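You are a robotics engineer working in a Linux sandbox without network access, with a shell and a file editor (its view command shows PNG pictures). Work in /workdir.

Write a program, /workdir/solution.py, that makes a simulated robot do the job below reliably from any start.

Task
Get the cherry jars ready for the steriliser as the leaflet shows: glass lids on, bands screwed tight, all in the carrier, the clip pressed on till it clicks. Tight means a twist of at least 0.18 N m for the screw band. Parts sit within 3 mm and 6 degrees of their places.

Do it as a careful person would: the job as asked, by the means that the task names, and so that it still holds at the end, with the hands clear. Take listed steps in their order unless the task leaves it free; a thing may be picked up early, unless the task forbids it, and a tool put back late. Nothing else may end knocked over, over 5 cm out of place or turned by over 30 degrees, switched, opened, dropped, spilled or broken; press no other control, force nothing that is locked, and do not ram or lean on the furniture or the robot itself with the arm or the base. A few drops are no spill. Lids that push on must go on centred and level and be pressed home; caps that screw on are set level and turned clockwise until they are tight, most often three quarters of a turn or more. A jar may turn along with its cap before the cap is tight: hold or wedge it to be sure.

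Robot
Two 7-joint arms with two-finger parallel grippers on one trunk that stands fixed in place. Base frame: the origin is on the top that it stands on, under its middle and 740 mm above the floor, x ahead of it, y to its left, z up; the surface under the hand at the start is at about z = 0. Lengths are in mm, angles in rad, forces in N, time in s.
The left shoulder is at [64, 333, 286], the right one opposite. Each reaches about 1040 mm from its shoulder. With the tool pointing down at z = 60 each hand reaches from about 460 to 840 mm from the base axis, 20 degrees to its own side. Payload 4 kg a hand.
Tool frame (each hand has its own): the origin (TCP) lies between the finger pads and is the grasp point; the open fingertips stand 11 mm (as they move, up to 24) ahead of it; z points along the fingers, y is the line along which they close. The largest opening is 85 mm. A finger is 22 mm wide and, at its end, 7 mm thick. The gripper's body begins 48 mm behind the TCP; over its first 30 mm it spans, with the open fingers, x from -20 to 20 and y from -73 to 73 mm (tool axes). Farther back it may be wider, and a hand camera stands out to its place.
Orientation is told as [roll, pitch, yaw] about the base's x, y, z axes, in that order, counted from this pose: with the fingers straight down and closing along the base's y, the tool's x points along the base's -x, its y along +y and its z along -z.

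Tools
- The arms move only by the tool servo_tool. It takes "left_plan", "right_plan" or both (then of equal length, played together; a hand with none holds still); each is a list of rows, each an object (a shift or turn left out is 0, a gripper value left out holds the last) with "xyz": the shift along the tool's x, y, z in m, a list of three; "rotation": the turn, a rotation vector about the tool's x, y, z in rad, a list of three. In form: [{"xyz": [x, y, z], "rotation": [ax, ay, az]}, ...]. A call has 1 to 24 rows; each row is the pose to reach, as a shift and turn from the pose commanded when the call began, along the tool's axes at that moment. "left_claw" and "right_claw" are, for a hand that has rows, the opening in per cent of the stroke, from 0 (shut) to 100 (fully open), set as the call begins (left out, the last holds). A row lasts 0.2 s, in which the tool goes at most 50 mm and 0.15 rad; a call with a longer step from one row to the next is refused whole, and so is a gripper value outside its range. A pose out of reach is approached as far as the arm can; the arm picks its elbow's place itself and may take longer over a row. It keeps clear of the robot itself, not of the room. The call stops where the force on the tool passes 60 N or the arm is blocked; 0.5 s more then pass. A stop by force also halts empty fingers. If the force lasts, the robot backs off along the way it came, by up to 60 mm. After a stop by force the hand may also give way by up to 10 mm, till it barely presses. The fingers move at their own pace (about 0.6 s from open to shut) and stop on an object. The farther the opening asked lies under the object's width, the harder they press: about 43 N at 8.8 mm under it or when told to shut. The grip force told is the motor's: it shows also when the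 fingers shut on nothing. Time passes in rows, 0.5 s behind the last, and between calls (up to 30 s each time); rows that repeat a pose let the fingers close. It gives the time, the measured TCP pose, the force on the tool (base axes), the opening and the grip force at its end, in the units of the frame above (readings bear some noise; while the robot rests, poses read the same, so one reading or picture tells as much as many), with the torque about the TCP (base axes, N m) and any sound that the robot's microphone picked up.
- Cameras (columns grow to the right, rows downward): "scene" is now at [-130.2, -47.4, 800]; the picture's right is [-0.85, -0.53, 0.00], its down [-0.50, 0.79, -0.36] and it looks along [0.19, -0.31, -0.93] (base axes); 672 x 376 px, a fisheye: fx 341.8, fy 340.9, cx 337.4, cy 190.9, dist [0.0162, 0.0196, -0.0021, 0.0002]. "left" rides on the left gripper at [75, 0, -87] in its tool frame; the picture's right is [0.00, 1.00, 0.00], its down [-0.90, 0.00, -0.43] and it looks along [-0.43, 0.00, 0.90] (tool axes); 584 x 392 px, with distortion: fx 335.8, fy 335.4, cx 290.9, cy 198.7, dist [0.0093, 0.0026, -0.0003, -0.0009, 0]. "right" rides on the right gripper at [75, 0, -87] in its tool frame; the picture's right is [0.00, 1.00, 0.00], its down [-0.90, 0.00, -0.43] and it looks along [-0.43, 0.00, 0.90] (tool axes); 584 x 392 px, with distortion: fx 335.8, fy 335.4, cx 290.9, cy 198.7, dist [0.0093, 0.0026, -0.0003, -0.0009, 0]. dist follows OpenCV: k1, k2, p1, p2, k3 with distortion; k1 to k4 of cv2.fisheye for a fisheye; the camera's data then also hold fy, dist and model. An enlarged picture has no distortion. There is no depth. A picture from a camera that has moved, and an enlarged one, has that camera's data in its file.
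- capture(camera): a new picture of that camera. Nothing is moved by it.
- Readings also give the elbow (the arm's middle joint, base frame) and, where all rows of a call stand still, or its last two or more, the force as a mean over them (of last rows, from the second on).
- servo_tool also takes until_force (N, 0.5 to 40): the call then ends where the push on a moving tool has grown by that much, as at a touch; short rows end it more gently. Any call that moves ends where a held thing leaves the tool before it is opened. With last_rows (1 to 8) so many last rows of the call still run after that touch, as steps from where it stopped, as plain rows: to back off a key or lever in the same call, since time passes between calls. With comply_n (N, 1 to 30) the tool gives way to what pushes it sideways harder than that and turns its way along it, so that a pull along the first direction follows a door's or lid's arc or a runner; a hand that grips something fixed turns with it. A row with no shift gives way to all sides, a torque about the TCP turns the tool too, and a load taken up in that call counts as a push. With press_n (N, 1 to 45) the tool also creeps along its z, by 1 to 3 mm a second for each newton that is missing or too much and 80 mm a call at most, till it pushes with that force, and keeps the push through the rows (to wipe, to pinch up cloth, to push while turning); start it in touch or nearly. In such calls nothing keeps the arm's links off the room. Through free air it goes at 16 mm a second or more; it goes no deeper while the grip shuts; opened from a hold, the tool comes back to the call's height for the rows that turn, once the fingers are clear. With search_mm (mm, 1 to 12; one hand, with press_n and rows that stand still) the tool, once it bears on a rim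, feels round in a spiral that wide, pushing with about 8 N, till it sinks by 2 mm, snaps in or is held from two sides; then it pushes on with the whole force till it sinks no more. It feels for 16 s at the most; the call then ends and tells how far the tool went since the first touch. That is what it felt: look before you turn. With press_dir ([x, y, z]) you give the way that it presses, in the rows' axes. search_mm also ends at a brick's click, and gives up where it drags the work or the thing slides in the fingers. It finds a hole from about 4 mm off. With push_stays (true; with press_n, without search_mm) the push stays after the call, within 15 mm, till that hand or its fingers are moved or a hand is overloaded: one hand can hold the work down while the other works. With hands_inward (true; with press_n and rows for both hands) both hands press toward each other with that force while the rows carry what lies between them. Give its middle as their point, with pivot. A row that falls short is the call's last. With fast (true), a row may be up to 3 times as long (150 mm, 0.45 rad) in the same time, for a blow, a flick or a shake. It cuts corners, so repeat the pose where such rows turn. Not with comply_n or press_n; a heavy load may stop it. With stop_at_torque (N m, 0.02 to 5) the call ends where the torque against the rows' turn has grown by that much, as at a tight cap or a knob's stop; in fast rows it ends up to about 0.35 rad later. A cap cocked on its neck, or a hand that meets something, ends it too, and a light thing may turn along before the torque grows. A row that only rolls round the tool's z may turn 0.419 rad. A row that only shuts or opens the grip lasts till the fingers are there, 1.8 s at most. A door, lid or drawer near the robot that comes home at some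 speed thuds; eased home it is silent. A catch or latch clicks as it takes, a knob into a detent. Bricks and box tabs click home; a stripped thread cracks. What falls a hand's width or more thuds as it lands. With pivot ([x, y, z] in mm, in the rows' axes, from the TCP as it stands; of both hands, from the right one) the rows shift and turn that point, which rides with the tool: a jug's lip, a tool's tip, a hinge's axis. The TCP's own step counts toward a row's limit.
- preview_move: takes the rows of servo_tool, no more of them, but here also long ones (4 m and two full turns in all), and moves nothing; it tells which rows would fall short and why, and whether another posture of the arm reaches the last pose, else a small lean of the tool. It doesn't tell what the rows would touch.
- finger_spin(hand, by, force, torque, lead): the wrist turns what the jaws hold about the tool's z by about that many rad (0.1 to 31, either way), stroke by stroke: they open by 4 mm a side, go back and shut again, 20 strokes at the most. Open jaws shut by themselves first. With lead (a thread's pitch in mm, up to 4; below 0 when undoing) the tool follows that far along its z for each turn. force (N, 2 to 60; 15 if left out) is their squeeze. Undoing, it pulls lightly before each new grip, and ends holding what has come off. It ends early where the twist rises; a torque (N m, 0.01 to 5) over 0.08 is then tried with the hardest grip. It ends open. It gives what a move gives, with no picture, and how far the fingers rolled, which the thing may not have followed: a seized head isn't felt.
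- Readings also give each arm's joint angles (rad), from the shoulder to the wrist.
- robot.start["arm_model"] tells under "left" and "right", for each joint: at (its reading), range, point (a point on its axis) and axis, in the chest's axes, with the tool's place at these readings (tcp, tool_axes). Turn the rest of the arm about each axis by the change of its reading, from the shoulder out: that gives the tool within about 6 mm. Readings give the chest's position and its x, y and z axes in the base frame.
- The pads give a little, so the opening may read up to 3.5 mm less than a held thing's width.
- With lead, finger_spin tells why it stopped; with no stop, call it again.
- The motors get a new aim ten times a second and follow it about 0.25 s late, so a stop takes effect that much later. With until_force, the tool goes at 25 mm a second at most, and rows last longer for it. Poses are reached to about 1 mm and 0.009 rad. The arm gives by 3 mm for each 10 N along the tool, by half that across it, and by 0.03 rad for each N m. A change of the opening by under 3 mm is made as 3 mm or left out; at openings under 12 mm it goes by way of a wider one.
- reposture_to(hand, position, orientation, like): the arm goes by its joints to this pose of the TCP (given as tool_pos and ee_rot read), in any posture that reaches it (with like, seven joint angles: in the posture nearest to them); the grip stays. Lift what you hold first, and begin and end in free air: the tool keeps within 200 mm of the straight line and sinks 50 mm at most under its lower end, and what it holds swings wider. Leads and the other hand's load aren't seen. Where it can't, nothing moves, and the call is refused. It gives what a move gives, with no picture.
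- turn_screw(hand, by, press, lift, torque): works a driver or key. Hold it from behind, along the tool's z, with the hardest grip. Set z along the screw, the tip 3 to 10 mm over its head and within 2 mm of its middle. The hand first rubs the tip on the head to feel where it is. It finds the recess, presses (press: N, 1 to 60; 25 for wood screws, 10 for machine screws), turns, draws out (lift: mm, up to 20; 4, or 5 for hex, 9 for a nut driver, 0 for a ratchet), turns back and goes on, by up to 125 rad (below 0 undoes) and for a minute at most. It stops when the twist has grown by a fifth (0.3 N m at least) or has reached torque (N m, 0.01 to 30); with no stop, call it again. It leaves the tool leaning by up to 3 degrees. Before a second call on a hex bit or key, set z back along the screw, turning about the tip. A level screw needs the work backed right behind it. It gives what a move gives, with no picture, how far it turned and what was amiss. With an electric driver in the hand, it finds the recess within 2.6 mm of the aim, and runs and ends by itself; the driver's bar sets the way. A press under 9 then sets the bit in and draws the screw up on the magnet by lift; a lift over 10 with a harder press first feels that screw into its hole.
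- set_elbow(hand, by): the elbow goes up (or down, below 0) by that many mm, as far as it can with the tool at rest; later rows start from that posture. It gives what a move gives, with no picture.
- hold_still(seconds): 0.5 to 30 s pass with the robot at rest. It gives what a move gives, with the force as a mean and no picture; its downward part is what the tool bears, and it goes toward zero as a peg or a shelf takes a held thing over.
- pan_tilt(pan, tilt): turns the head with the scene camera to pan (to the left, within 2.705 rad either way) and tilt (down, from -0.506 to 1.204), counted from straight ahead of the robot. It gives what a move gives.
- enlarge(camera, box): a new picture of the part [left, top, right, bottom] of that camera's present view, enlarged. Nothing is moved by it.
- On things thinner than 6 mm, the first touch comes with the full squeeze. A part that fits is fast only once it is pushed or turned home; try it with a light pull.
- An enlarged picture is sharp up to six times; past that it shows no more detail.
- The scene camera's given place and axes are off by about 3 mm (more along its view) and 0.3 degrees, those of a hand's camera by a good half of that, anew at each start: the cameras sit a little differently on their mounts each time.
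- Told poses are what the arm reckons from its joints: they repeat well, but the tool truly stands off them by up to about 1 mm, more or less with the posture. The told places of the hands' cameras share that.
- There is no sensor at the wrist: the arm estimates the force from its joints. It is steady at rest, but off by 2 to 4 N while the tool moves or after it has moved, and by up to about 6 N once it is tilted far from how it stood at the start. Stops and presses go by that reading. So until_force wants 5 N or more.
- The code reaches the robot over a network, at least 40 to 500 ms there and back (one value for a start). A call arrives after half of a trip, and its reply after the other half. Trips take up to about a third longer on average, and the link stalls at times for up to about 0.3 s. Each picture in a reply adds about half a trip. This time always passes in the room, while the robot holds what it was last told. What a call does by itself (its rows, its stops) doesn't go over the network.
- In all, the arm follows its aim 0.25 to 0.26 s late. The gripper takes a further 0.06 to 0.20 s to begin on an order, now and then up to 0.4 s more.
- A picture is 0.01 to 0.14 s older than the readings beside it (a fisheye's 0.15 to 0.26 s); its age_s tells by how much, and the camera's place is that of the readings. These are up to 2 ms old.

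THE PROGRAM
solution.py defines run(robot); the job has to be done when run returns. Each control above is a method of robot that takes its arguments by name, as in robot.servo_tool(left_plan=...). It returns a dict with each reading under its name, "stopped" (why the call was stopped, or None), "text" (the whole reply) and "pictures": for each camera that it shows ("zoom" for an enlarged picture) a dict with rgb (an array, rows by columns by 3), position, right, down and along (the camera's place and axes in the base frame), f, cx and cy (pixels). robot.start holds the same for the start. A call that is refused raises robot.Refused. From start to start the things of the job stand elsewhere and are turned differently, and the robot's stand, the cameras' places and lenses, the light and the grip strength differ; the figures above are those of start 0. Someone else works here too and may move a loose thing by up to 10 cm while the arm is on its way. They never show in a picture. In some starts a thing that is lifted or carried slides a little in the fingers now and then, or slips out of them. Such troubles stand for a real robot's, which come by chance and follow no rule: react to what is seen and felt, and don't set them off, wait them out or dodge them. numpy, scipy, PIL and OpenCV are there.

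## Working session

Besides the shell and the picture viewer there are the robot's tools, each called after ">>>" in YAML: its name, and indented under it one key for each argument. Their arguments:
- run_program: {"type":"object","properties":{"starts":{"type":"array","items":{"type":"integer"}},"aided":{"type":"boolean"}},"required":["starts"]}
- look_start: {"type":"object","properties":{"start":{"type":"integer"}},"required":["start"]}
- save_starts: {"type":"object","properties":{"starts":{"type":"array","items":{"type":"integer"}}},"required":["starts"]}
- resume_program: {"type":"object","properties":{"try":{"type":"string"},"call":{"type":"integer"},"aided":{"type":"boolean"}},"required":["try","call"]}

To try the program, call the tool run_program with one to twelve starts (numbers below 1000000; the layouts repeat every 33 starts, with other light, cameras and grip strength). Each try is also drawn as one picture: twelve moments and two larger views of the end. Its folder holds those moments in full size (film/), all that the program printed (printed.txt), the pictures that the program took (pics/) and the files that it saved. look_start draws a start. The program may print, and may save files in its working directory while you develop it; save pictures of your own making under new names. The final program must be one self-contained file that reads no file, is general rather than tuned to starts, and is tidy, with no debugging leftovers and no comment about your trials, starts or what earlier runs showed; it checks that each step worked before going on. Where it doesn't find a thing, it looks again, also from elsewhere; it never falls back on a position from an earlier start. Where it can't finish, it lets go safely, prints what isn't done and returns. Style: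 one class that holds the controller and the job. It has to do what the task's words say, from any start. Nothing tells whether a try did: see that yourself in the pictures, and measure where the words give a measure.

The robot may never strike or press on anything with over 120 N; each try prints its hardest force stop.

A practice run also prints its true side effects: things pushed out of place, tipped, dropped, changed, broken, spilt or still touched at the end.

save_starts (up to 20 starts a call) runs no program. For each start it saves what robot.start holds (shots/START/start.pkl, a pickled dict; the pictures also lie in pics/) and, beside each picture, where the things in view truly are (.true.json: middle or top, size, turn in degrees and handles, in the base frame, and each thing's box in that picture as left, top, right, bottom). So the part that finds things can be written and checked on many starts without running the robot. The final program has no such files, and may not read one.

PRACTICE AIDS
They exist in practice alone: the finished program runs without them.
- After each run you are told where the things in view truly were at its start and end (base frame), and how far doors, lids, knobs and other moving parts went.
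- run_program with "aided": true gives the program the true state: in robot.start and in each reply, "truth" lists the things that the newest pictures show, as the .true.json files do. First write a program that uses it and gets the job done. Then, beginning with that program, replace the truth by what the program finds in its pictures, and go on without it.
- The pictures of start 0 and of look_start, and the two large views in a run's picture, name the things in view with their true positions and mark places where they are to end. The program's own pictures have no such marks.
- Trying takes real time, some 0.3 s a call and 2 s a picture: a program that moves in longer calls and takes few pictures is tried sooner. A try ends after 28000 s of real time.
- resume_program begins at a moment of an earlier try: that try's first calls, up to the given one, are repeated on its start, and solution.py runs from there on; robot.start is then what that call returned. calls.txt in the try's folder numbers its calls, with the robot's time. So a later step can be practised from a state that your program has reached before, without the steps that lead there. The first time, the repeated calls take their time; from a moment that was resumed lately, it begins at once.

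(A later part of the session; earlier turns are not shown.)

View /workdir/dev/t.jpg

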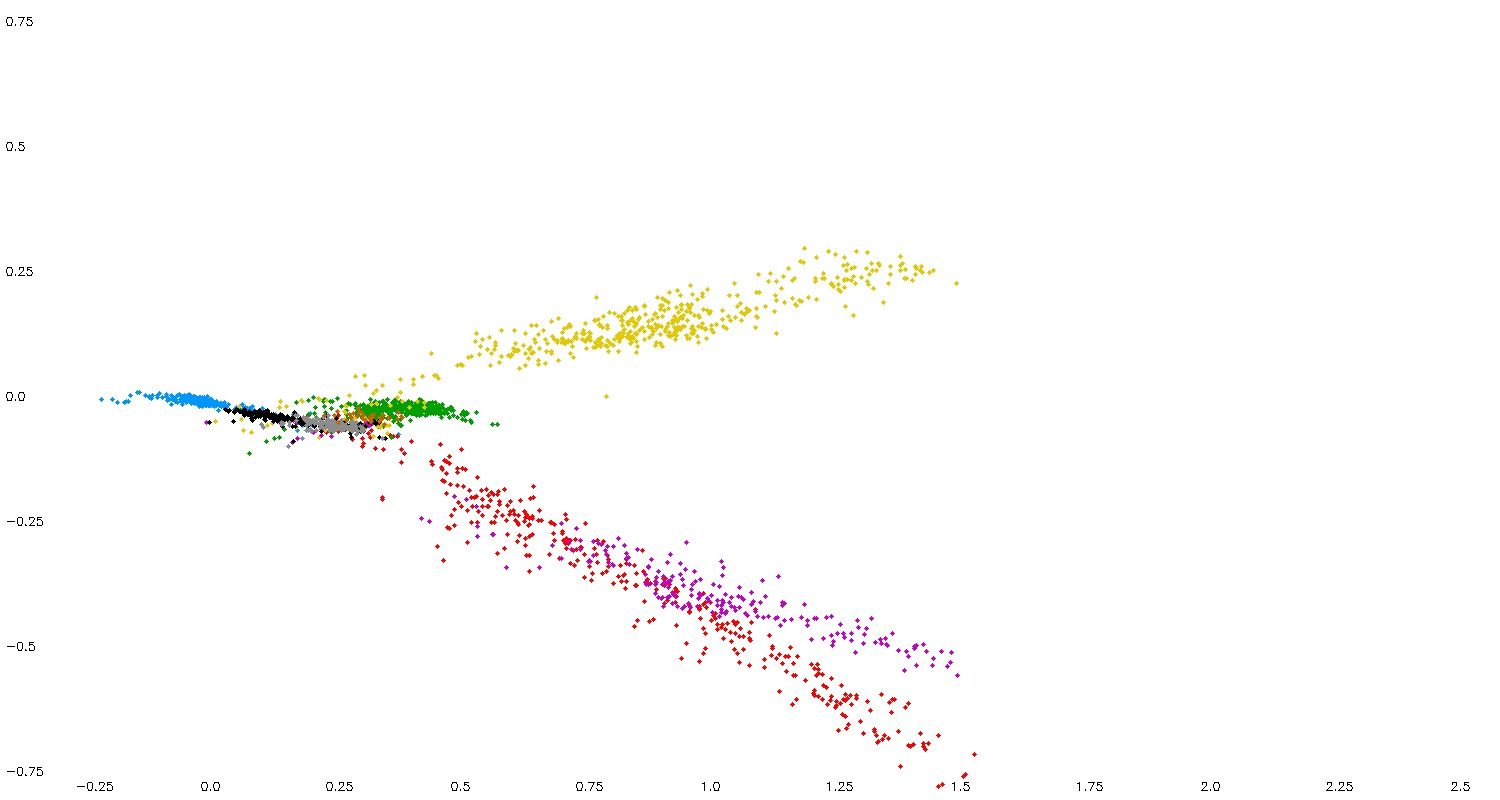

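```bash
cd /workdir && ls && ls src dev && wc -l src/*.py && cat src/a_head.py src/b_kin.py
```

```text
dev
pics
runs
shots
solution.py
src
start0
dev:
aided.py
build.sh
data.py
grid.py
hs.py
lay.png
lib.py
log.py
m0.jpg
m1.jpg
m2.jpg
m3.jpg
mk.sh
mock.py
mockall.sh
mont.py
mt.py
pinv.py
plotl.py
sh.py
t.jpg
tile.py
tplan.py

src:
a_head.py
b_kin.py
c_plan.py
d_move.py
f_job.py
   70 src/a_head.py
  153 src/b_kin.py
  222 src/c_plan.py
  122 src/d_move.py
  170 src/f_job.py
  737 total
"""Gets the cherry jars ready for the steriliser.

The order is the leaflet's: jars into the carrier's rings, glass lids on, bands
screwed tight, clip pressed onto the post. Lengths are in mm, angles in rad.
A pose is (x, y, z, yaw, lean): the fingers always close along a level line, and
the hand may lean about that line.
"""
import itertools
from types import SimpleNamespace

import cv2
import numpy as np
from scipy.sparse.csgraph import dijkstra
from scipy.spatial.transform import Rotation

SIDE = {"left": 1, "right": -1}
OTHER = {"left": "right", "right": "left"}
DOWN = np.diag([-1.0, 1.0, -1.0])
UP = np.array([0.0, 0.0, 1.0, 0.0, 0.0])
TURN = np.array([0.0, 0.0, 0.0, 1.0, 0.0])
YAWS = np.arange(24) * np.pi / 12

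# nip: height of the grip above the part's foot; depth: how far ahead of the TCP that lies;
# seat: height of the part's foot once it is set on its place.
KINDS = {
    "jar": SimpleNamespace(radius=26.0, height=78.0, width=52.0, nip=42.0, depth=8.0, seat=4.0),
    "lid": SimpleNamespace(radius=23.0, height=14.0, width=46.0, nip=11.5, depth=16.0, seat=76.0),
    "band": SimpleNamespace(radius=27.5, height=21.0, width=54.0, nip=13.0, depth=14.0, seat=77.0),
    "clip": SimpleNamespace(radius=52.0, height=28.0, width=27.0, nip=18.0, depth=14.5, seat=92.5),
}
RING_ORBIT = 47.5
BAND_DOWN = 71.0
GIVE = 0.33
HOVER = 90.0
FREE_Z = 200.0
TIGHT_STROKE = 0.25

# The rigid part of a hand as balls in its tool frame: x, y, z, radius.
HAND_BALLS = np.array(
    [(0, y, -68, 21) for y in (-12, 12)]
    + [(0, 0, z, 39) for z in (-115, -150, -190, -230, -270)]
    + [(-41, y, z, 14) for y in (-8, 8) for z in (-91, -110)]
    + [(81, y, -101, 19) for y in (-8, 8)]
    + [(55, y, -155, 25) for y in (-26, 0, 26)]
    + [(52, 0, -118, 15), (0, 0, -309, 52)], float)
# The camera mast's bracket, pole and head as rods: one end, the other end, radius.
MAST_RODS = [((5, 0, 135), (-140, 0, 150), 40), ((-45, 0, 150), (-165, 0, 750), 32),
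             ((-120, -40, 790), (-120, 40, 790), 70)]
MAST_FOOT = (-30, 0, 52, 120)
LEAFLET = SimpleNamespace(half=210.0, depth=193.0, height=265.0, slant=0.47)
FURNITURE_TOP = 300.0
UNSEEN = (0, 0, 1e4, LEAFLET.height)


class JarPacker:
    """The controller and the job."""

    def __init__(self, robot):
        self.robot = robot
        self.state = dict(robot.start)
        self.arms = {hand: self.read_arm(robot.start["arm_model"][hand]) for hand in SIDE}
        self.parked = {hand: self.posture(hand, self.park_pose(hand)[None])[0] for hand in SIDE}
        self.aims = {hand: self.tool(hand) for hand in SIDE}
        self.busy = None
        self.loose = []
        self.leaflets = []
        self.clutter = [UNSEEN]
        self.carrier = None
        self.rings = [SimpleNamespace(at=None, holds=[], tight=False) for _ in range(3)]

    # ------------------------------------------------------------------ kinematics

    def read_arm(self, model):
        """The arm's joints in the base frame."""
        chest = np.array(self.state["chest position"], float)
        points = np.array(model["point"], float) + chest
        axes = np.array(model["axis"], float)
        axes /= np.linalg.norm(axes, axis=1, keepdims=True)
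        return SimpleNamespace(
            points=points, axes=axes, skew=np.cross(np.eye(3)[None], axes[:, None]),
            at=np.array(model["at"], float), limits=np.array(model["range"], float),
            tcp=np.array(model["tcp"]) + chest,
            tool=Rotation.from_matrix(np.array(model["tool_axes"]).T).as_matrix(),
            shoulder=np.r_[points[0, :2], points[1, 2]], links=(420.8, 314.3, 309.5))

    @staticmethod
    def wrap(angle):
        return (angle + np.pi) % (2 * np.pi) - np.pi

    @staticmethod
    def frame(pose):
        """The tool's axes, as columns, at these poses."""
        c, s = np.cos(pose[..., 3]), np.sin(pose[..., 3])
        cl, sl = np.cos(pose[..., 4]), np.sin(pose[..., 4])
        rows = [[-c * cl, -s, -c * sl], [-s * cl, c, -s * sl], [sl, 0 * c, -cl]]
        return np.stack([np.stack(row, -1) for row in rows], -2)

    def chain(self, hand, q):
        """Joint points, joint axes, TCP and tool axes for a batch of postures."""
        arm = self.arms[hand]
        turn, shift = np.tile(np.eye(3), (len(q), 1, 1)), np.zeros((len(q), 3))
        points, axes = [], []
        for point, axis, skew, angle in zip(arm.points, arm.axes, arm.skew, (q - arm.at).T):
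            points.append(turn @ point + shift)
            axes.append(turn @ axis)
            angle = angle[:, None, None]
            turn = turn @ (np.eye(3) + np.sin(angle) * skew + (1 - np.cos(angle)) * (skew @ skew))
            shift = points[-1] - turn @ point
        return np.stack(points, 1), np.stack(axes, 1), turn @ arm.tcp + shift, turn @ arm.tool

    def pursue(self, hand, q, poses, steps):
        """Goes to the poses with the least joint motion, as the arm's servo does."""
        wanted = self.frame(poses)
        for _ in range(steps):
            points, axes, tcp, tool = self.chain(hand, q)
            error = np.c_[(poses[:, :3] - tcp) / 300, np.cross(tool, wanted, axis=1).sum(2) / 2]
            jac = np.concatenate([np.cross(axes, tcp[:, None] - points) / 300, axes], 2)
            gram = jac.transpose(0, 2, 1) @ jac + 1e-4 * np.eye(6)
            q = q + np.clip((jac @ np.linalg.solve(gram, error[..., None]))[..., 0], -0.4, 0.4)
        return q, np.linalg.norm(error, axis=1)

    def posture(self, hand, poses, bend=1):
        """Elbow-up postures for these poses, with the wrist bent down (1) or up (-1)."""
        arm, side, tool = self.arms[hand], SIDE[hand], self.frame(poses)
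        upper, fore, last = arm.links
        x, y, z = (poses[:, :3] - last * tool[..., 2] - arm.shoulder).T
        cosine = (x * x + y * y + z * z - upper ** 2 - fore ** 2) / (2 * upper * fore)
        elbow, swing = np.arccos(np.clip(cosine, -1, 1)), np.arctan2(y, x)
        pitch = np.arctan2(np.hypot(x, y), z) - np.arctan2(
            fore * np.sin(elbow), upper + fore * np.cos(elbow))
        forearm = Rotation.from_euler("ZY", np.c_[swing, pitch + elbow]).as_matrix()
        m = forearm.transpose(0, 2, 1) @ tool * [-1, -1, 1]
        q = np.c_[-side * swing, pitch, 0 * x, elbow,
                  side * np.arctan2(bend * m[:, 1, 2], bend * m[:, 0, 2]),
                  bend * np.arccos(np.clip(m[:, 2, 2], -1, 1)),
                  side * np.arctan2(bend * m[:, 2, 1], -bend * m[:, 2, 0])]
        return self.pursue(hand, q, poses, 3)[0]

    def park_pose(self, hand, swing=1.12, reach=400.0):
        """Out of the way and in line with the head's view, with the hand's camera looking down."""
        swing *= SIDE[hand]
        place = self.arms[hand].shoulder[:2] + reach * np.array([np.cos(swing), np.sin(swing)])
        return np.r_[place, 430.0, swing + np.pi, 0.0]

    # ------------------------------------------------------------------ clearance

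    def balls(self, hand, q, opening):
        """The hand, forearm and upper arm as balls: centres per posture, and radii."""
        tip = 11 + 13.5 * np.sqrt(max(0.0, 1 - (opening / 85) ** 2))
        pad = opening / 2
        finger = [(x, pad + 6.5, tip - back, 7) for x in (-5, 5) for back in (7, 18, 30)]
        finger += [(0, pad + 16, tip - 47, 16), (0, pad / 2 + 35, tip / 2 - 64, 17), (0, 54, -82, 17)]
        own = np.vstack([finger, np.array(finger) * [1, -1, 1, 1], HAND_BALLS])
        points, _, tcp, tool = self.chain(hand, q)
        share = np.linspace(0.2, 1, 5)[:, None]
        links = [points[:, a, None] * (1 - share) + points[:, b, None] * share for a, b in ((5, 3), (3, 1))]
        centres = np.concatenate([tcp[:, None] + own[:, :3] @ tool.transpose(0, 2, 1)] + links, 1)
        return centres, np.r_[own[:, 3], [48] * 5, [54] * 5]

    def columns(self, skip=()):
        """What stands on the table as upright cylinders with a margin: x, y, radius, top."""
        found = [MAST_FOOT, *self.clutter, *((*arm.shoulder[:2], 56, 290) for arm in self.arms.values())]
        for part in self.loose:
            if not any(part is other for other in skip):
                kind = KINDS[part.kind]
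                found.append((*part.at[:2], kind.radius + 5, part.at[2] + kind.height + 4))
        if self.carrier is not None:
            found += [(*self.carrier[:2], 85, 16), (*self.carrier[:2], 8, 94), (*self.carrier[:2], 5, 115)]
            for ring in self.rings:
                filled = ring.holds and not any(ring is other for other in skip)
                found.append((*ring.at, 29, 84 + 8 * (len(ring.holds) - 1)) if filled else (*ring.at, 31, 25))
        return np.array(found, float)

    def distance(self, points, skip=()):
        """How far these points are from everything but the arms and the table."""
        columns = self.columns(skip)
        x, y, z = (points[..., i, None] for i in range(3))
        aside, above = np.hypot(x - columns[:, 0], y - columns[:, 1]) - columns[:, 2], z - columns[:, 3]
        outside = np.hypot(np.maximum(aside, 0), np.maximum(above, 0))
        least = (outside + np.minimum(np.maximum(aside, above), 0)).min(-1)
        for start, end, radius in MAST_RODS:
            offset, rod = points - start, np.subtract(end, start)
            along = np.clip(offset @ rod / (rod @ rod), 0, 1)
            least = np.minimum(least, np.linalg.norm(offset - along[..., None] * rod, axis=-1) - radius)
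        for x0, y0, facing in self.leaflets:
            c, s = np.cos(facing), np.sin(facing)
            dx, dy, z = points[..., 0] - x0, points[..., 1] - y0, points[..., 2]
            deep, wide = dx * c + dy * s, np.abs(dy * c - dx * s) - LEAFLET.half
            face = z * np.sin(LEAFLET.slant) - deep * np.cos(LEAFLET.slant)
            section = np.max([face, deep - LEAFLET.depth, z - LEAFLET.height], 0)
            beyond = np.maximum(LEAFLET.depth + 10 - deep, z - FURNITURE_TOP)
            least = np.min([least, np.hypot(np.maximum(section, 0), np.maximum(wide, 0)) - 12, beyond], 0)
        return least

    def margin(self, hand, q, opening, skip=(), other=None):
        """Room to spare in mm for each posture; a joint's nearness to its stop counts too."""
        centres, radii = self.balls(hand, q, opening)
        room = (self.distance(centres[:, :-3], skip) - radii[:-3]).min(1)
        room = np.minimum(room, 8 * ((centres[..., 2] - radii)[:, :-10].min(1) - 1))
        theirs, sizes = other or self.balls(OTHER[hand], self.parked[OTHER[hand]][None], 85)
        pairs = ((centres, radii, theirs, sizes + 3),
                 (centres[:, :-11], radii[:-11], centres[:, -5:], radii[-5:] + 8))
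        for first, first_radii, second, second_radii in pairs:
            squares = (first ** 2).sum(-1)[..., None] + (second ** 2).sum(-1)[:, None]
            apart = np.sqrt(np.abs(squares - 2 * first @ second.transpose(0, 2, 1)))
            room = np.minimum(room, (apart - first_radii[:, None] - second_radii).min((1, 2)))
        limits = self.arms[hand].limits
        slack = np.minimum(q - limits[:, 0], limits[:, 1] - q) - [0.1, 0.1, 0.1, 0.05, 0.1, 0.08, 0.1]
        return np.min([room, 200 * slack.min(1), 200 * (q[:, 3] - 0.3)], 0)

    def rehearse(self, hand, q, paths, opening, skip=(), other=None):
        """Plays a batch of paths in the model; gives each one's least margin and last posture."""
        least = np.full(len(paths), 30.0)
        for poses in paths.transpose(1, 0, 2):
            alive = least > 0
            if not alive.any():
                break
            q = q.copy()
            q[alive], error = self.pursue(hand, q[alive], poses[alive], 3)
            room = self.margin(hand, q[alive], opening, skip, other)
            least[alive] = np.minimum(least[alive], np.where(error < 0.02, room, -1))
        return least, q
```

```bash
cd /workdir && cat src/c_plan.py
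```

```text
    # ------------------------------------------------------------------ planning

    @staticmethod
    def line(start, end, step=35.0, turn=0.12):
        """Poses from start (left out) to end, in short steps."""
        change = end - start
        count = max(np.linalg.norm(change[:3]) / step, np.linalg.norm(change[3:]) / turn, 1)
        return np.linspace(start, end, int(np.ceil(count)) + 1)[1:]

    def grip_pose(self, name, foot, yaw, lean):
        """Where the TCP is when it holds a part whose foot is at this place."""
        kind = KINDS[name]
        yaw, lean = np.broadcast_arrays(yaw, lean)
        pose = np.stack([0 * yaw + foot[0], 0 * yaw + foot[1], foot[2] + kind.nip + 3 * abs(lean), yaw, lean], -1)
        pose[..., :3] -= kind.depth * self.frame(pose)[..., 2]
        return pose

    def sweep(self, hand, start, end):
        """A level path round the arm's own base, which keeps the wrist's roll within its range."""
        arm = self.arms[hand]
        ends = np.array([start, end])
        wrist = ends[:, :2] - arm.links[2] * self.frame(ends)[:, :2, 2] - arm.shoulder[:2]
        swing, reach = np.arctan2(wrist[:, 1], wrist[:, 0]), np.hypot(*wrist.T)
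        roll = self.wrap(ends[:, 3] - swing - np.pi)
        count = 2 + int(max(np.hypot(np.ptp(reach), np.ptp(swing) * (reach.max() + 60)) / 35,
                            (np.ptp(roll) + np.ptp(swing)) / 0.12))
        swing, reach, roll, height = (np.linspace(*v, count) for v in (swing, reach, roll, ends[:, 2]))
        path = np.c_[arm.shoulder[0] + reach * np.cos(swing), arm.shoulder[1] + reach * np.sin(swing),
                     height, swing + np.pi + roll, 0 * roll + start[4]]
        path[:, :2] += arm.links[2] * self.frame(path)[:, :2, 2]
        return path

    def rate_columns(self, hand, poses, opening, skip):
        """Margins for coming straight down from free air to each of these poses."""
        entries = poses.copy()
        entries[:, 2] = np.maximum(poses[:, 2] + HOVER, FREE_Z)
        share = np.array([0, 0.4, 0.7, 0.85, 1])[:, None]
        paths = entries[:, None] * (1 - share) + poses[:, None] * share
        return self.rehearse(hand, self.posture(hand, entries), paths, opening, skip)[0], entries

    def plan_carries(self, part, goals, leans):
        """Yields ways to take the part to one of the goals, the most comfortable first."""
        kind, options = KINDS[part.kind], []
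        for hand, lean in itertools.product(SIDE, leans):
            takes = self.grip_pose(part.kind, part.at, YAWS, lean)
            take_room, entries = self.rate_columns(hand, takes, kind.width + 20, [part])
            if take_room.max() <= 0:
                continue
            swing = np.arctan2(*(part.at[:2] - self.arms[hand].shoulder[:2])[::-1])
            for goal in goals:
                puts = self.grip_pose(part.kind, goal.foot, goal.yaws, lean)
                put_room = self.rate_columns(hand, puts, kind.width + 12, [part, goal.ring])[0]
                turn = np.arctan2(*(goal.foot[:2] - self.arms[hand].shoulder[:2])[::-1])
                rolls = self.wrap(YAWS - swing - np.pi)[:, None], self.wrap(goal.yaws - turn - np.pi)
                cost = (150 / (take_room.clip(0)[:, None] + 2) + 100 / (put_room.clip(0) + 2) + goal.costs
                        + 2 * abs(rolls[0] - rolls[1]) + 50 * abs(lean) + 3 * (hand != self.busy)
                        + np.linalg.norm(goal.foot - part.at) / 100)
                cost[(take_room[:, None] <= 0) | (put_room <= 0)] = np.inf
                for flat in np.argsort(cost, axis=None)[:12:4]:
                    i, j = np.unravel_index(flat, cost.shape)
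                    if np.isfinite(cost[i, j]):
                        options.append((cost[i, j], hand, goal, entries[i], takes[i], puts[j]))
        for cost, hand, goal, entry, take, put in sorted(options, key=lambda option: option[0]):
            q = self.posture(hand, entry[None])
            low = self.rehearse(hand, q, self.line(entry, take)[None], kind.width + 20, [part])[1]
            path = self.plan_lift(hand, low, part, take, put, goal)
            if path is not None:
                yield SimpleNamespace(hand=hand, goal=goal, entry=entry, q=q[0], take=take, put=put, path=path, cost=cost)

    def plan_lift(self, hand, q, part, take, put, goal):
        """The lowest clear path from the grip to the pose above the goal, or None."""
        kind = KINDS[part.kind]
        above = put + UP * HOVER
        for height in (128, 170, 230, 300):
            level = take[2] - part.at[2] + height
            ends = [np.r_[pose[:2], max(level, floor), pose[3:]] for pose, floor in ((take, 0), (put, above[2]))]
            arc = self.sweep(hand, *ends)
            arc[:, 3] += np.round((take[3] - arc[0, 3]) / (2 * np.pi)) * 2 * np.pi
            last = np.r_[put[:3], arc[-1, 3:]]
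            path = np.vstack([self.line(take, arc[0]), arc[1:], self.line(arc[-1], last + UP * HOVER)])
            load = arc[:, :3] + kind.depth * self.frame(arc)[..., 2]
            if self.distance(load, [part]).min() < min(kind.radius, kind.nip) + 8:
                continue
            whole = np.vstack([path, self.line(path[-1], last)])
            if self.rehearse(hand, q, whole[None], kind.width + 4, [part, goal.ring])[0][0] > 0:
                return path
        return None

    def ring_goal(self, name, ring):
        """A place in the carrier. The fingers go past its post and the neighbouring jars."""
        inward = np.arctan2(*(self.carrier[:2] - ring.at)[::-1])
        offsets = np.linspace(-0.75, 0.75, 7)
        sides = (0,) if name == "jar" else (0, np.pi)
        yaws = np.concatenate([inward + side + offsets for side in sides])
        return SimpleNamespace(ring=ring, foot=np.r_[ring.at, KINDS[name].seat], yaws=yaws,
                               costs=np.tile(4 * abs(offsets), len(sides)))

    def post_goal(self):
        return SimpleNamespace(ring=None, foot=np.r_[self.carrier[:2], KINDS["clip"].seat], yaws=YAWS, costs=0)

    def table_goals(self, part):
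        """Free spots on the table that both hands reach upright."""
        x, y = np.meshgrid(np.arange(140.0, 560, 20), np.arange(-300.0, 301, 20))
        spots = np.c_[x.ravel(), y.ravel(), np.full(x.size, 5.0)]
        room = self.distance(spots, [part]) - KINDS[part.kind].radius
        reach = np.array([np.hypot(*(spots - arm.shoulder)[:, :2].T) for arm in self.arms.values()])
        good = (room > 12) & (reach.min(0) > 280) & (reach.max(0) < 660) & self.on_table(spots)
        cost = np.where(good, np.linalg.norm(spots - part.at, axis=1) / 10 - np.minimum(room, 45), np.inf)
        goals = []
        while len(goals) < 4 and np.isfinite(cost.min()):
            spot = spots[cost.argmin()]
            goals.append(SimpleNamespace(ring=None, foot=spot * [1, 1, 0], yaws=YAWS, costs=0))
            cost[np.linalg.norm(spots - spot, axis=1) < 70] = np.inf
        return goals

    def plan_strokes(self, ring):
        """The upright grips on a band, each with the widest range of roll that is clear."""
        inward = np.arctan2(*(self.carrier[:2] - ring.at)[::-1])
        found = []
        for hand, side in itertools.product(SIDE, (0, np.pi)):
            for middle, half in ((0, 0.8), (0.2, 0.6), (-0.2, 0.6), (0.45, 0.4), (-0.45, 0.4), (0, 0.4),
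                                 (0.7, 0.25), (-0.7, 0.25)):
                grip = self.grip_pose("band", np.r_[ring.at, BAND_DOWN], inward + side + middle, 0.0)
                entry = np.r_[grip[:2], FREE_Z, grip[3:]]
                stops = [entry, grip, grip + TURN * half, grip - TURN * half, grip]
                path = np.vstack([self.line(a, b, turn=0.25) for a, b in itertools.pairwise(stops)])
                q = self.posture(hand, entry[None])
                room, low = self.rehearse(hand, q, path[None], 62, [ring])
                if room[0] > 0:
                    found.append(SimpleNamespace(hand=hand, entry=entry, q=q[0], grip=grip, low=low, half=half))
                    break
        return found

    def plan_twists(self, ring):
        """Yields ways to tighten a band with one hand while the other holds the jar.

        Where the second hand can't get at the jar in its ring, the first one lifts it.
        """
        tops = self.plan_strokes(ring)
        open_air = np.array([320.0, 0.0]) - ring.at
        for shift in (0, 0, 0), (0, 0, 50), (0, 0, 105), (0, 0, 160), (*(open_air / 2), 160), (*open_air, 160):
            options = []
            for top, roll in itertools.product(tops, (0, -0.5, 0.5, -1.1, 1.1)):
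                if shift[2] == 0 and abs(roll) + TIGHT_STROKE > top.half:
                    continue
                raised = top.grip + UP * shift[2]
                lift = np.vstack([self.line(top.grip, raised), self.line(raised, top.grip + [*shift, roll, 0])])
                room, high = self.rehearse(top.hand, top.low, lift[None], 62, [ring])
                stroke = high + np.outer([-TIGHT_STROKE, 0, TIGHT_STROKE], np.eye(7)[6])
                if min(room[0], self.margin(top.hand, stroke, 62, [ring]).min()) <= 0:
                    continue
                centres, radii = self.balls(top.hand, stroke, 62)
                swept = centres.reshape(1, -1, 3), np.tile(radii, 3)
                for cost, hold in self.plan_holds(OTHER[top.hand], ring, np.add((*ring.at, 4), shift), swept):
                    cost += abs(roll) + 3 * (top.hand != self.busy)
                    options.append((cost, SimpleNamespace(top=top, lift=lift, hold=hold, shift=shift)))
            for _, plan in sorted(options, key=lambda option: option[0])[:4]:
                helper = OTHER[plan.top.hand]
                waiting = self.balls(plan.top.hand, plan.top.q[None], 62)
                if self.plan_route(helper, self.parked[helper], plan.hold.q, waiting):
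                    yield plan

    def plan_holds(self, hand, ring, foot, top):
        """Ways for this hand to take the body of a jar, whose foot is at that place, from the side."""
        leans = (1.15, 1.28, 1.45) + (-1.15, -1.4) * int(foot[2] > 100)
        yaw, lean = (grid.ravel() for grid in np.meshgrid(np.arange(36) * np.pi / 18, leans))
        grips = np.c_[np.tile(foot + [0, 0, 42 if foot[2] < 10 else 28], (len(yaw), 1)), yaw, lean]
        grips[:, :3] -= 4 * self.frame(grips)[..., 2]
        found = []
        for bend in (-1, 1):
            q = self.posture(hand, grips, bend)
            near = grips[(self.margin(hand, q, 70, [ring], top) > 0) & (q[:, 0] < 1.5)]
            if not len(near):
                continue
            backs = near.copy()
            backs[:, :3] -= 65 * self.frame(near)[..., 2]
            entries = backs.copy()
            entries[:, 2] = np.maximum(backs[:, 2], 180)
            entries[:, :2] -= 50 * self.frame(near)[:, :2, 2]
            paths = np.concatenate([np.linspace(entries, backs, 5, axis=1), np.linspace(backs, near, 5, axis=1)[:, 1:]], 1)
            q = self.posture(hand, entries, bend)
            room = self.rehearse(hand, q, paths, 70, [ring], top)[0]
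            for i in np.argsort(-room)[:2]:
                if room[i] > 2:
                    found.append((100 / (room[i] + 2) + np.abs(q[i] - self.parked[hand]).max(), SimpleNamespace(
                        entry=entries[i], q=q[i], back=backs[i], grip=near[i], room=room[i])))
        return found

    def plan_route(self, hand, start, goal, other):
        """Postures to pass on a clear way through joint space, or None."""
        def room(q):
            return np.minimum(self.margin(hand, q, 85, (), other), self.chain(hand, q)[2][:, 2] - floor)

        def penalty(a, b):
            rooms = room(np.linspace(a, b, 3 + int(np.abs(b - a).max() / 0.06)))
            least = rooms[1:-1].min() - min(0, rooms[0] - 2, rooms[-1] - 2)
            return 1e6 if least <= 0 else max(0.0, min(25, rooms[0], rooms[-1]) - least) / 3

        floor = min(FREE_Z, *self.chain(hand, np.array([start, goal]))[2][:, 2]) - 40
        if penalty(start, goal) < 1:
            return [goal]
        random = np.random.default_rng(0)
        share = np.clip(random.uniform(-1.5, 2.5, (600, 1)) + random.normal(0, 0.7, (600, 7)), 0, 1)
        noise = random.normal([0, -0.5, 0, -0.2, 0, 0, 0], [0.3, 0.35, 0.1, 0.4, 0.3, 0.3, 0.2], (600, 7))
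        nodes = start + share * (goal - start) + noise * random.uniform(0.2, 1.2, (600, 1))
        nodes = np.vstack([start, goal, nodes[room(nodes) > 25][:200]])
        costs = 1 + np.linalg.norm((nodes[:, None] - nodes) * [1.5, 1.5, 1, 1.2, 0.7, 0.7, 0.3], axis=2) ** 1.3
        checked = set()
        for _ in range(300):
            total, before = dijkstra(costs, indices=1, return_predecessors=True)
            if total[0] >= 1e6:
                break
            way = [0]
            while way[-1] != 1:
                way.append(before[way[-1]])
            fresh = [edge for edge in itertools.pairwise(way) if edge not in checked]
            if not fresh:
                return list(nodes[way[1:]])
            for a, b in fresh:
                checked.add((a, b))
                costs[a, b] = costs[b, a] = costs[a, b] + penalty(nodes[a], nodes[b])
        return None
```

```bash
cd /workdir && cat src/d_move.py src/f_job.py
```

```text
    # ------------------------------------------------------------------ motion

    def call(self, control, **arguments):
        """Uses one of the robot's controls and keeps its readings."""
        reply = getattr(self.robot, control)(**arguments)
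        self.state.update(reply)
        return reply

    def tool(self, hand):
        """The measured TCP and tool axes."""
        axes = Rotation.from_euler("xyz", self.state[hand + "_ee_rot"]).as_matrix() @ DOWN
        return np.array(self.state[hand + "_tool_pos"], float), axes

    def joints(self, hand):
        return np.array(self.state[hand + "_joint angles"], float)

    def pose(self, hand, like=None):
        """The pose last commanded, with its yaw counted like that of another pose."""
        tcp, axes = self.aims[hand]
        yaw = np.arctan2(-axes[0, 1], axes[1, 1])
        if like is not None:
            yaw = like[3] + self.wrap(yaw - like[3])
        return np.r_[tcp, yaw, np.arctan2(axes[2, 0], -axes[2, 2])]

    def rows(self, hand, poses):
        """Poses as the rows that the robot takes."""
        tcp, axes = self.aims[hand]
        turns = Rotation.from_matrix(axes.T @ self.frame(poses)).as_rotvec()
        return [{"xyz": shift.tolist(), "rotation": turn.tolist()}
                for shift, turn in zip((poses[:, :3] - tcp) @ axes / 1000, turns)]

    def follow(self, hand, path, **options):
        """Plays a path and keeps track of the pose commanded. Gives the reason if it ended early."""
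        for first in range(0, len(path), 24):
            poses = path[first:first + 24]
            reply = self.call("servo_tool", **{hand + "_plan": self.rows(hand, poses)}, **options)
            ended = reply["stopped"] or ("out of reach" if "out of reach" in reply["text"] else None)
            tcp, axes = self.tool(hand)
            if ended:
                self.aims[hand] = tcp, axes
                return ended
            aim = poses[-1, :3].copy()
            if "press_n" in options:
                aim[2] = tcp[2] - GIVE * options["press_n"]
            elif np.linalg.norm(tcp - aim) > 2.5 and np.linalg.norm(self.state[hand + "_force"]) < 6:
                aim = tcp
            self.aims[hand] = aim, self.frame(poses[-1])
        return None

    def move(self, hand, pose, step=35.0, **options):
        """Goes straight to a pose. Gives the reason if it ended early, else None."""
        return self.follow(hand, self.line(self.pose(hand, pose), pose, step), **options)

    def roll(self, hand, angle, step=0.4, **options):
        """Turns an upright hand about its own axis; an angle above 0 is clockwise from above."""
        pose = self.pose(hand)
        path = self.line(pose, pose - TURN * angle, turn=step if abs(pose[4]) < 1e-6 else min(step, 0.12))
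        return self.follow(hand, path, **options)

    def grip(self, hand, opening):
        """Sets the opening and gives the width that the fingers came to."""
        self.call("servo_tool", **{hand + "_plan": [{}], hand + "_claw": min(100.0, opening / 0.85)})
        return self.state[hand + "_width"]

    def rise(self, hand, height):
        """Goes straight up to this height, if the hand is lower."""
        pose = self.pose(hand)
        if pose[2] < height - 1:
            return self.move(hand, pose + UP * (height - pose[2]), 45.0)
        return None

    def reachable(self, hand, path):
        """Asks the robot whether it can follow this path from where the hand is."""
        poses = path[np.unique(np.linspace(0, len(path) - 1, 24).round().astype(int))]
        return "fall short" not in self.call("preview_move", **{hand + "_plan": self.rows(hand, poses)})["text"]

    def travel(self, hand, goal):
        """Takes an empty hand through free air to a posture. Tells whether it got there."""
        other = self.balls(OTHER[hand], self.joints(OTHER[hand])[None], 85)
        if np.abs(self.joints(hand) - goal).max() < 0.02:
            return True
        for height in (FREE_Z - 25, 300, 380):
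            self.rise(hand, height)
            route = self.plan_route(hand, self.joints(hand), goal, other)
            if route is not None and all(self.swing(hand, via) for via in route):
                return True
        return False

    def swing(self, hand, goal):
        """Goes straight through joint space, in pieces that the robot accepts."""
        start = self.joints(hand)
        share = np.linspace(0, 1, 9)[:, None]
        for pieces in range(1, 7):
            stops = np.linspace(start, goal, pieces + 1)
            ways = [self.chain(hand, a + share * (b - a))[2] for a, b in itertools.pairwise(stops)]
            if all(np.linalg.norm(way - way[0] - share * (way[-1] - way[0]), axis=1).max() < 150
                   and way[:, 2].min() > min(way[0, 2], way[-1, 2]) - 30 for way in ways):
                break
        for q, tcp, axes in zip(stops[1:], *self.chain(hand, stops[1:])[2:]):
            try:
                reply = self.call("reposture_to", hand=hand, position=tcp.tolist(), like=q.tolist(),
                                  orientation=Rotation.from_matrix(axes @ DOWN).as_euler("xyz").tolist())
            except self.robot.Refused:
                return False
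            self.aims[hand] = self.tool(hand) if reply["stopped"] else (tcp, axes)
            if reply["stopped"]:
                return False
        return True

    def park(self, hand):
        if np.abs(self.joints(hand) - self.parked[hand]).max() > 0.15 and not self.travel(hand, self.parked[hand]):
            raise RuntimeError(f"the {hand} arm finds no way out")

    def send(self, hand, q):
        """Parks the other arm and takes this one to a posture."""
        self.park(OTHER[hand])
        self.busy = hand
        return self.travel(hand, q)

    def picture(self, camera):
        return self.call("capture", camera=camera)["pictures"][camera]

    # ------------------------------------------------------------------ the job

    def run(self):
        try:
            self.survey()
            for level, name in enumerate(("jar", "lid", "band")):
                for _ in self.rings:
                    self.fetch(name, level)
            for ring in self.rings:
                self.screw(ring)
            self.fetch("clip", 3)
            self.press_clip()
        except RuntimeError as trouble:
            print(f"Not finished: {trouble}.")
        for hand in SIDE:
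            self.rise(hand, 250)

    def goals(self, name, level):
        if name == "clip":
            return [self.post_goal()]
        return [self.ring_goal(name, ring) for ring in self.rings if len(ring.holds) == level]

    def fetch(self, name, level):
        """Brings one loose part of this kind to its place."""
        for _ in range(8):
            parts = [part for part in self.loose if part.kind == name]
            if not parts:
                self.survey()
                continue
            part = min(parts, key=lambda part: np.linalg.norm(part.at[:2] - self.carrier[:2]))
            plans = itertools.chain(
                self.plan_carries(part, self.goals(name, level), (0, 0.17, -0.17, 0.33, -0.33)),
                self.plan_carries(part, self.table_goals(part), (0, 0.3, -0.3, 0.55, -0.55)))
            for plan in plans:
                whole = np.vstack([self.line(plan.entry, plan.take), plan.path, plan.put])
                if self.send(plan.hand, plan.q) and self.reachable(plan.hand, whole):
                    break
            else:
                raise RuntimeError(f"a {name} is out of reach")
            if self.take(plan, part) and self.put(plan, part) and plan.goal.foot[2] > 0:
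                self.loose = [other for other in self.loose if other is not part]
                if plan.goal.ring is not None:
                    plan.goal.ring.holds.append(name)
                return
        raise RuntimeError(f"a {name} could not be brought to its place")

    def take(self, plan, part):
        """Looks at the part once more and grips it."""
        hand, kind = plan.hand, KINDS[part.kind]
        self.move(hand, plan.take + UP * HOVER, 45.0, **{hand + "_claw": (kind.width + 20) / 0.85})
        seen = self.find_loose(self.picture(hand), part)
        if seen is None:
            self.survey()
            return False
        moved, part.at = np.linalg.norm(seen - part.at), seen
        if moved > 12:
            return False
        grip = self.grip_pose(part.kind, part.at, *plan.take[3:])
        self.move(hand, grip + UP * (HOVER - 10))
        if not self.move(hand, grip, 10.0, until_force=10) and abs(self.grip(hand, 0) - kind.width + 1) < 4:
            return True
        self.grip(hand, kind.width + 20)
        self.rise(hand, grip[2] + HOVER)
        return False

    def put(self, plan, part):
        """Carries the gripped part to its goal and sets it down there."""
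        hand, kind, goal = plan.hand, KINDS[part.kind], plan.goal
        self.rise(hand, plan.take[2] + 15)
        if self.follow(hand, plan.path[plan.path[:, 2] > plan.take[2] + 15]):
            self.grip(hand, kind.width + 20)
            self.survey()
            return False
        picture = self.picture(hand)
        held = self.find_held(picture, hand, part.kind)
        target = self.find_goal(picture, goal, part.kind)
        pose = self.pose(hand)
        pose[:3] = self.tool(hand)[0] + target - held
        self.move(hand, np.r_[pose[:2], self.pose(hand)[2] - 10, pose[3:]])
        clear = 36 if part.kind == "jar" else 32 if part.kind == "clip" else 20
        self.move(hand, pose + UP * clear, 20.0)
        self.move(hand, pose - UP * 4, 5.0, until_force=8)
        high = self.tool(hand)[0][2] - pose[2]
        self.grip(hand, kind.width + 12)
        self.rise(hand, pose[2] + HOVER)
        part.at = target
        return self.check_put(self.picture(hand), goal, part.kind, high)

    def screw(self, ring):
        self.run_down(ring)
        self.tighten(ring)

    def run_down(self, ring):
        """Turns a band down its thread, stroke by stroke."""
        for top in sorted(self.plan_strokes(ring), key=lambda top: (-top.half, top.hand != self.busy)):
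            if self.send(top.hand, top.q):
                break
        else:
            raise RuntimeError("a band is out of reach")
        hand = top.hand
        seen = self.find_top(self.picture(hand), ring)
        grip = top.grip + np.r_[seen[:2] - ring.at, 0, 0, 0]
        self.move(hand, grip + UP * 40, **{hand + "_claw": 64 / 0.85})
        self.move(hand, grip + UP * 5, 10.0, until_force=10)
        self.roll(hand, -top.half)
        strokes = int(np.ceil(11 / (2 * top.half)))
        for stroke in range(strokes):
            self.grip(hand, 0)
            self.roll(hand, 2 * top.half, 0.3, press_n=10)
            self.grip(hand, 64)
            self.move(hand, np.r_[grip[:3], self.pose(hand)[3], 0] + UP * 5 * (1 - (stroke + 1) / strokes))
            self.roll(hand, -2 * top.half if stroke < strokes - 1 else -top.half)
        self.rise(hand, FREE_Z)

    def tighten(self, ring):
        """Twists a band tight while the other hand holds the jar."""
        for plan in self.plan_twists(ring):
            top, hold = plan.top, plan.hold
            hand, helper = top.hand, OTHER[top.hand]
            approach = np.vstack([self.line(hold.entry, hold.back), self.line(hold.back, hold.grip)])
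            if self.send(hand, top.q) and self.travel(helper, hold.q) and self.reachable(helper, approach):
                break
        else:
            raise RuntimeError("the second hand finds no way to a jar")
        seen = self.find_top(self.picture(hand), ring)
        offset = np.r_[seen[:2] - ring.at, 0, 0, 0]
        grip = top.grip + offset
        self.move(hand, grip + UP * 35, **{hand + "_claw": 64 / 0.85})
        self.move(hand, grip, 10.0, until_force=10)
        self.grip(hand, 0)
        self.follow(hand, plan.lift + offset)
        self.move(helper, hold.back + offset, **{helper + "_claw": 70 / 0.85})
        self.picture(helper)
        self.move(helper, hold.grip + offset, 10.0, until_force=10)
        self.grip(helper, 0)
        self.picture(helper)
        station = plan.lift[-1] + offset
        for stroke in range(12):
            if self.roll(hand, TIGHT_STROKE * (2 if stroke else 1), 0.05, stop_at_torque=0.4):
                ring.tight = True
                break
            self.grip(hand, 64)
            self.roll(hand, -2 * TIGHT_STROKE)
            self.grip(hand, 0)
        self.picture(helper)
        self.grip(helper, 70)
        self.move(helper, hold.back + offset, 20.0)
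        self.move(helper, hold.entry + offset)
        if plan.shift[2]:
            self.follow(hand, np.vstack([station, plan.lift[::-1] + offset])[:-1])
            self.move(hand, grip - UP * 4, 5.0, until_force=8)
        self.grip(hand, 64)
        self.move(hand, top.entry)
        self.picture(hand)
        self.park(helper)

    def press_clip(self):
        hand = self.busy
        pose = np.r_[self.carrier[:2], 175, self.pose(hand)[3], 0]
        self.move(hand, pose, **{hand + "_claw": 0})
        self.move(hand, pose - UP * 40, 5.0, until_force=8)
        for force in (15, 25, 35, 45):
            self.follow(hand, np.tile(self.pose(hand), (5, 1)), press_n=force)
        self.rise(hand, 220)
        self.grip(hand, 85)
        self.picture(hand)


def run(robot):
    JarPacker(robot).run()
```

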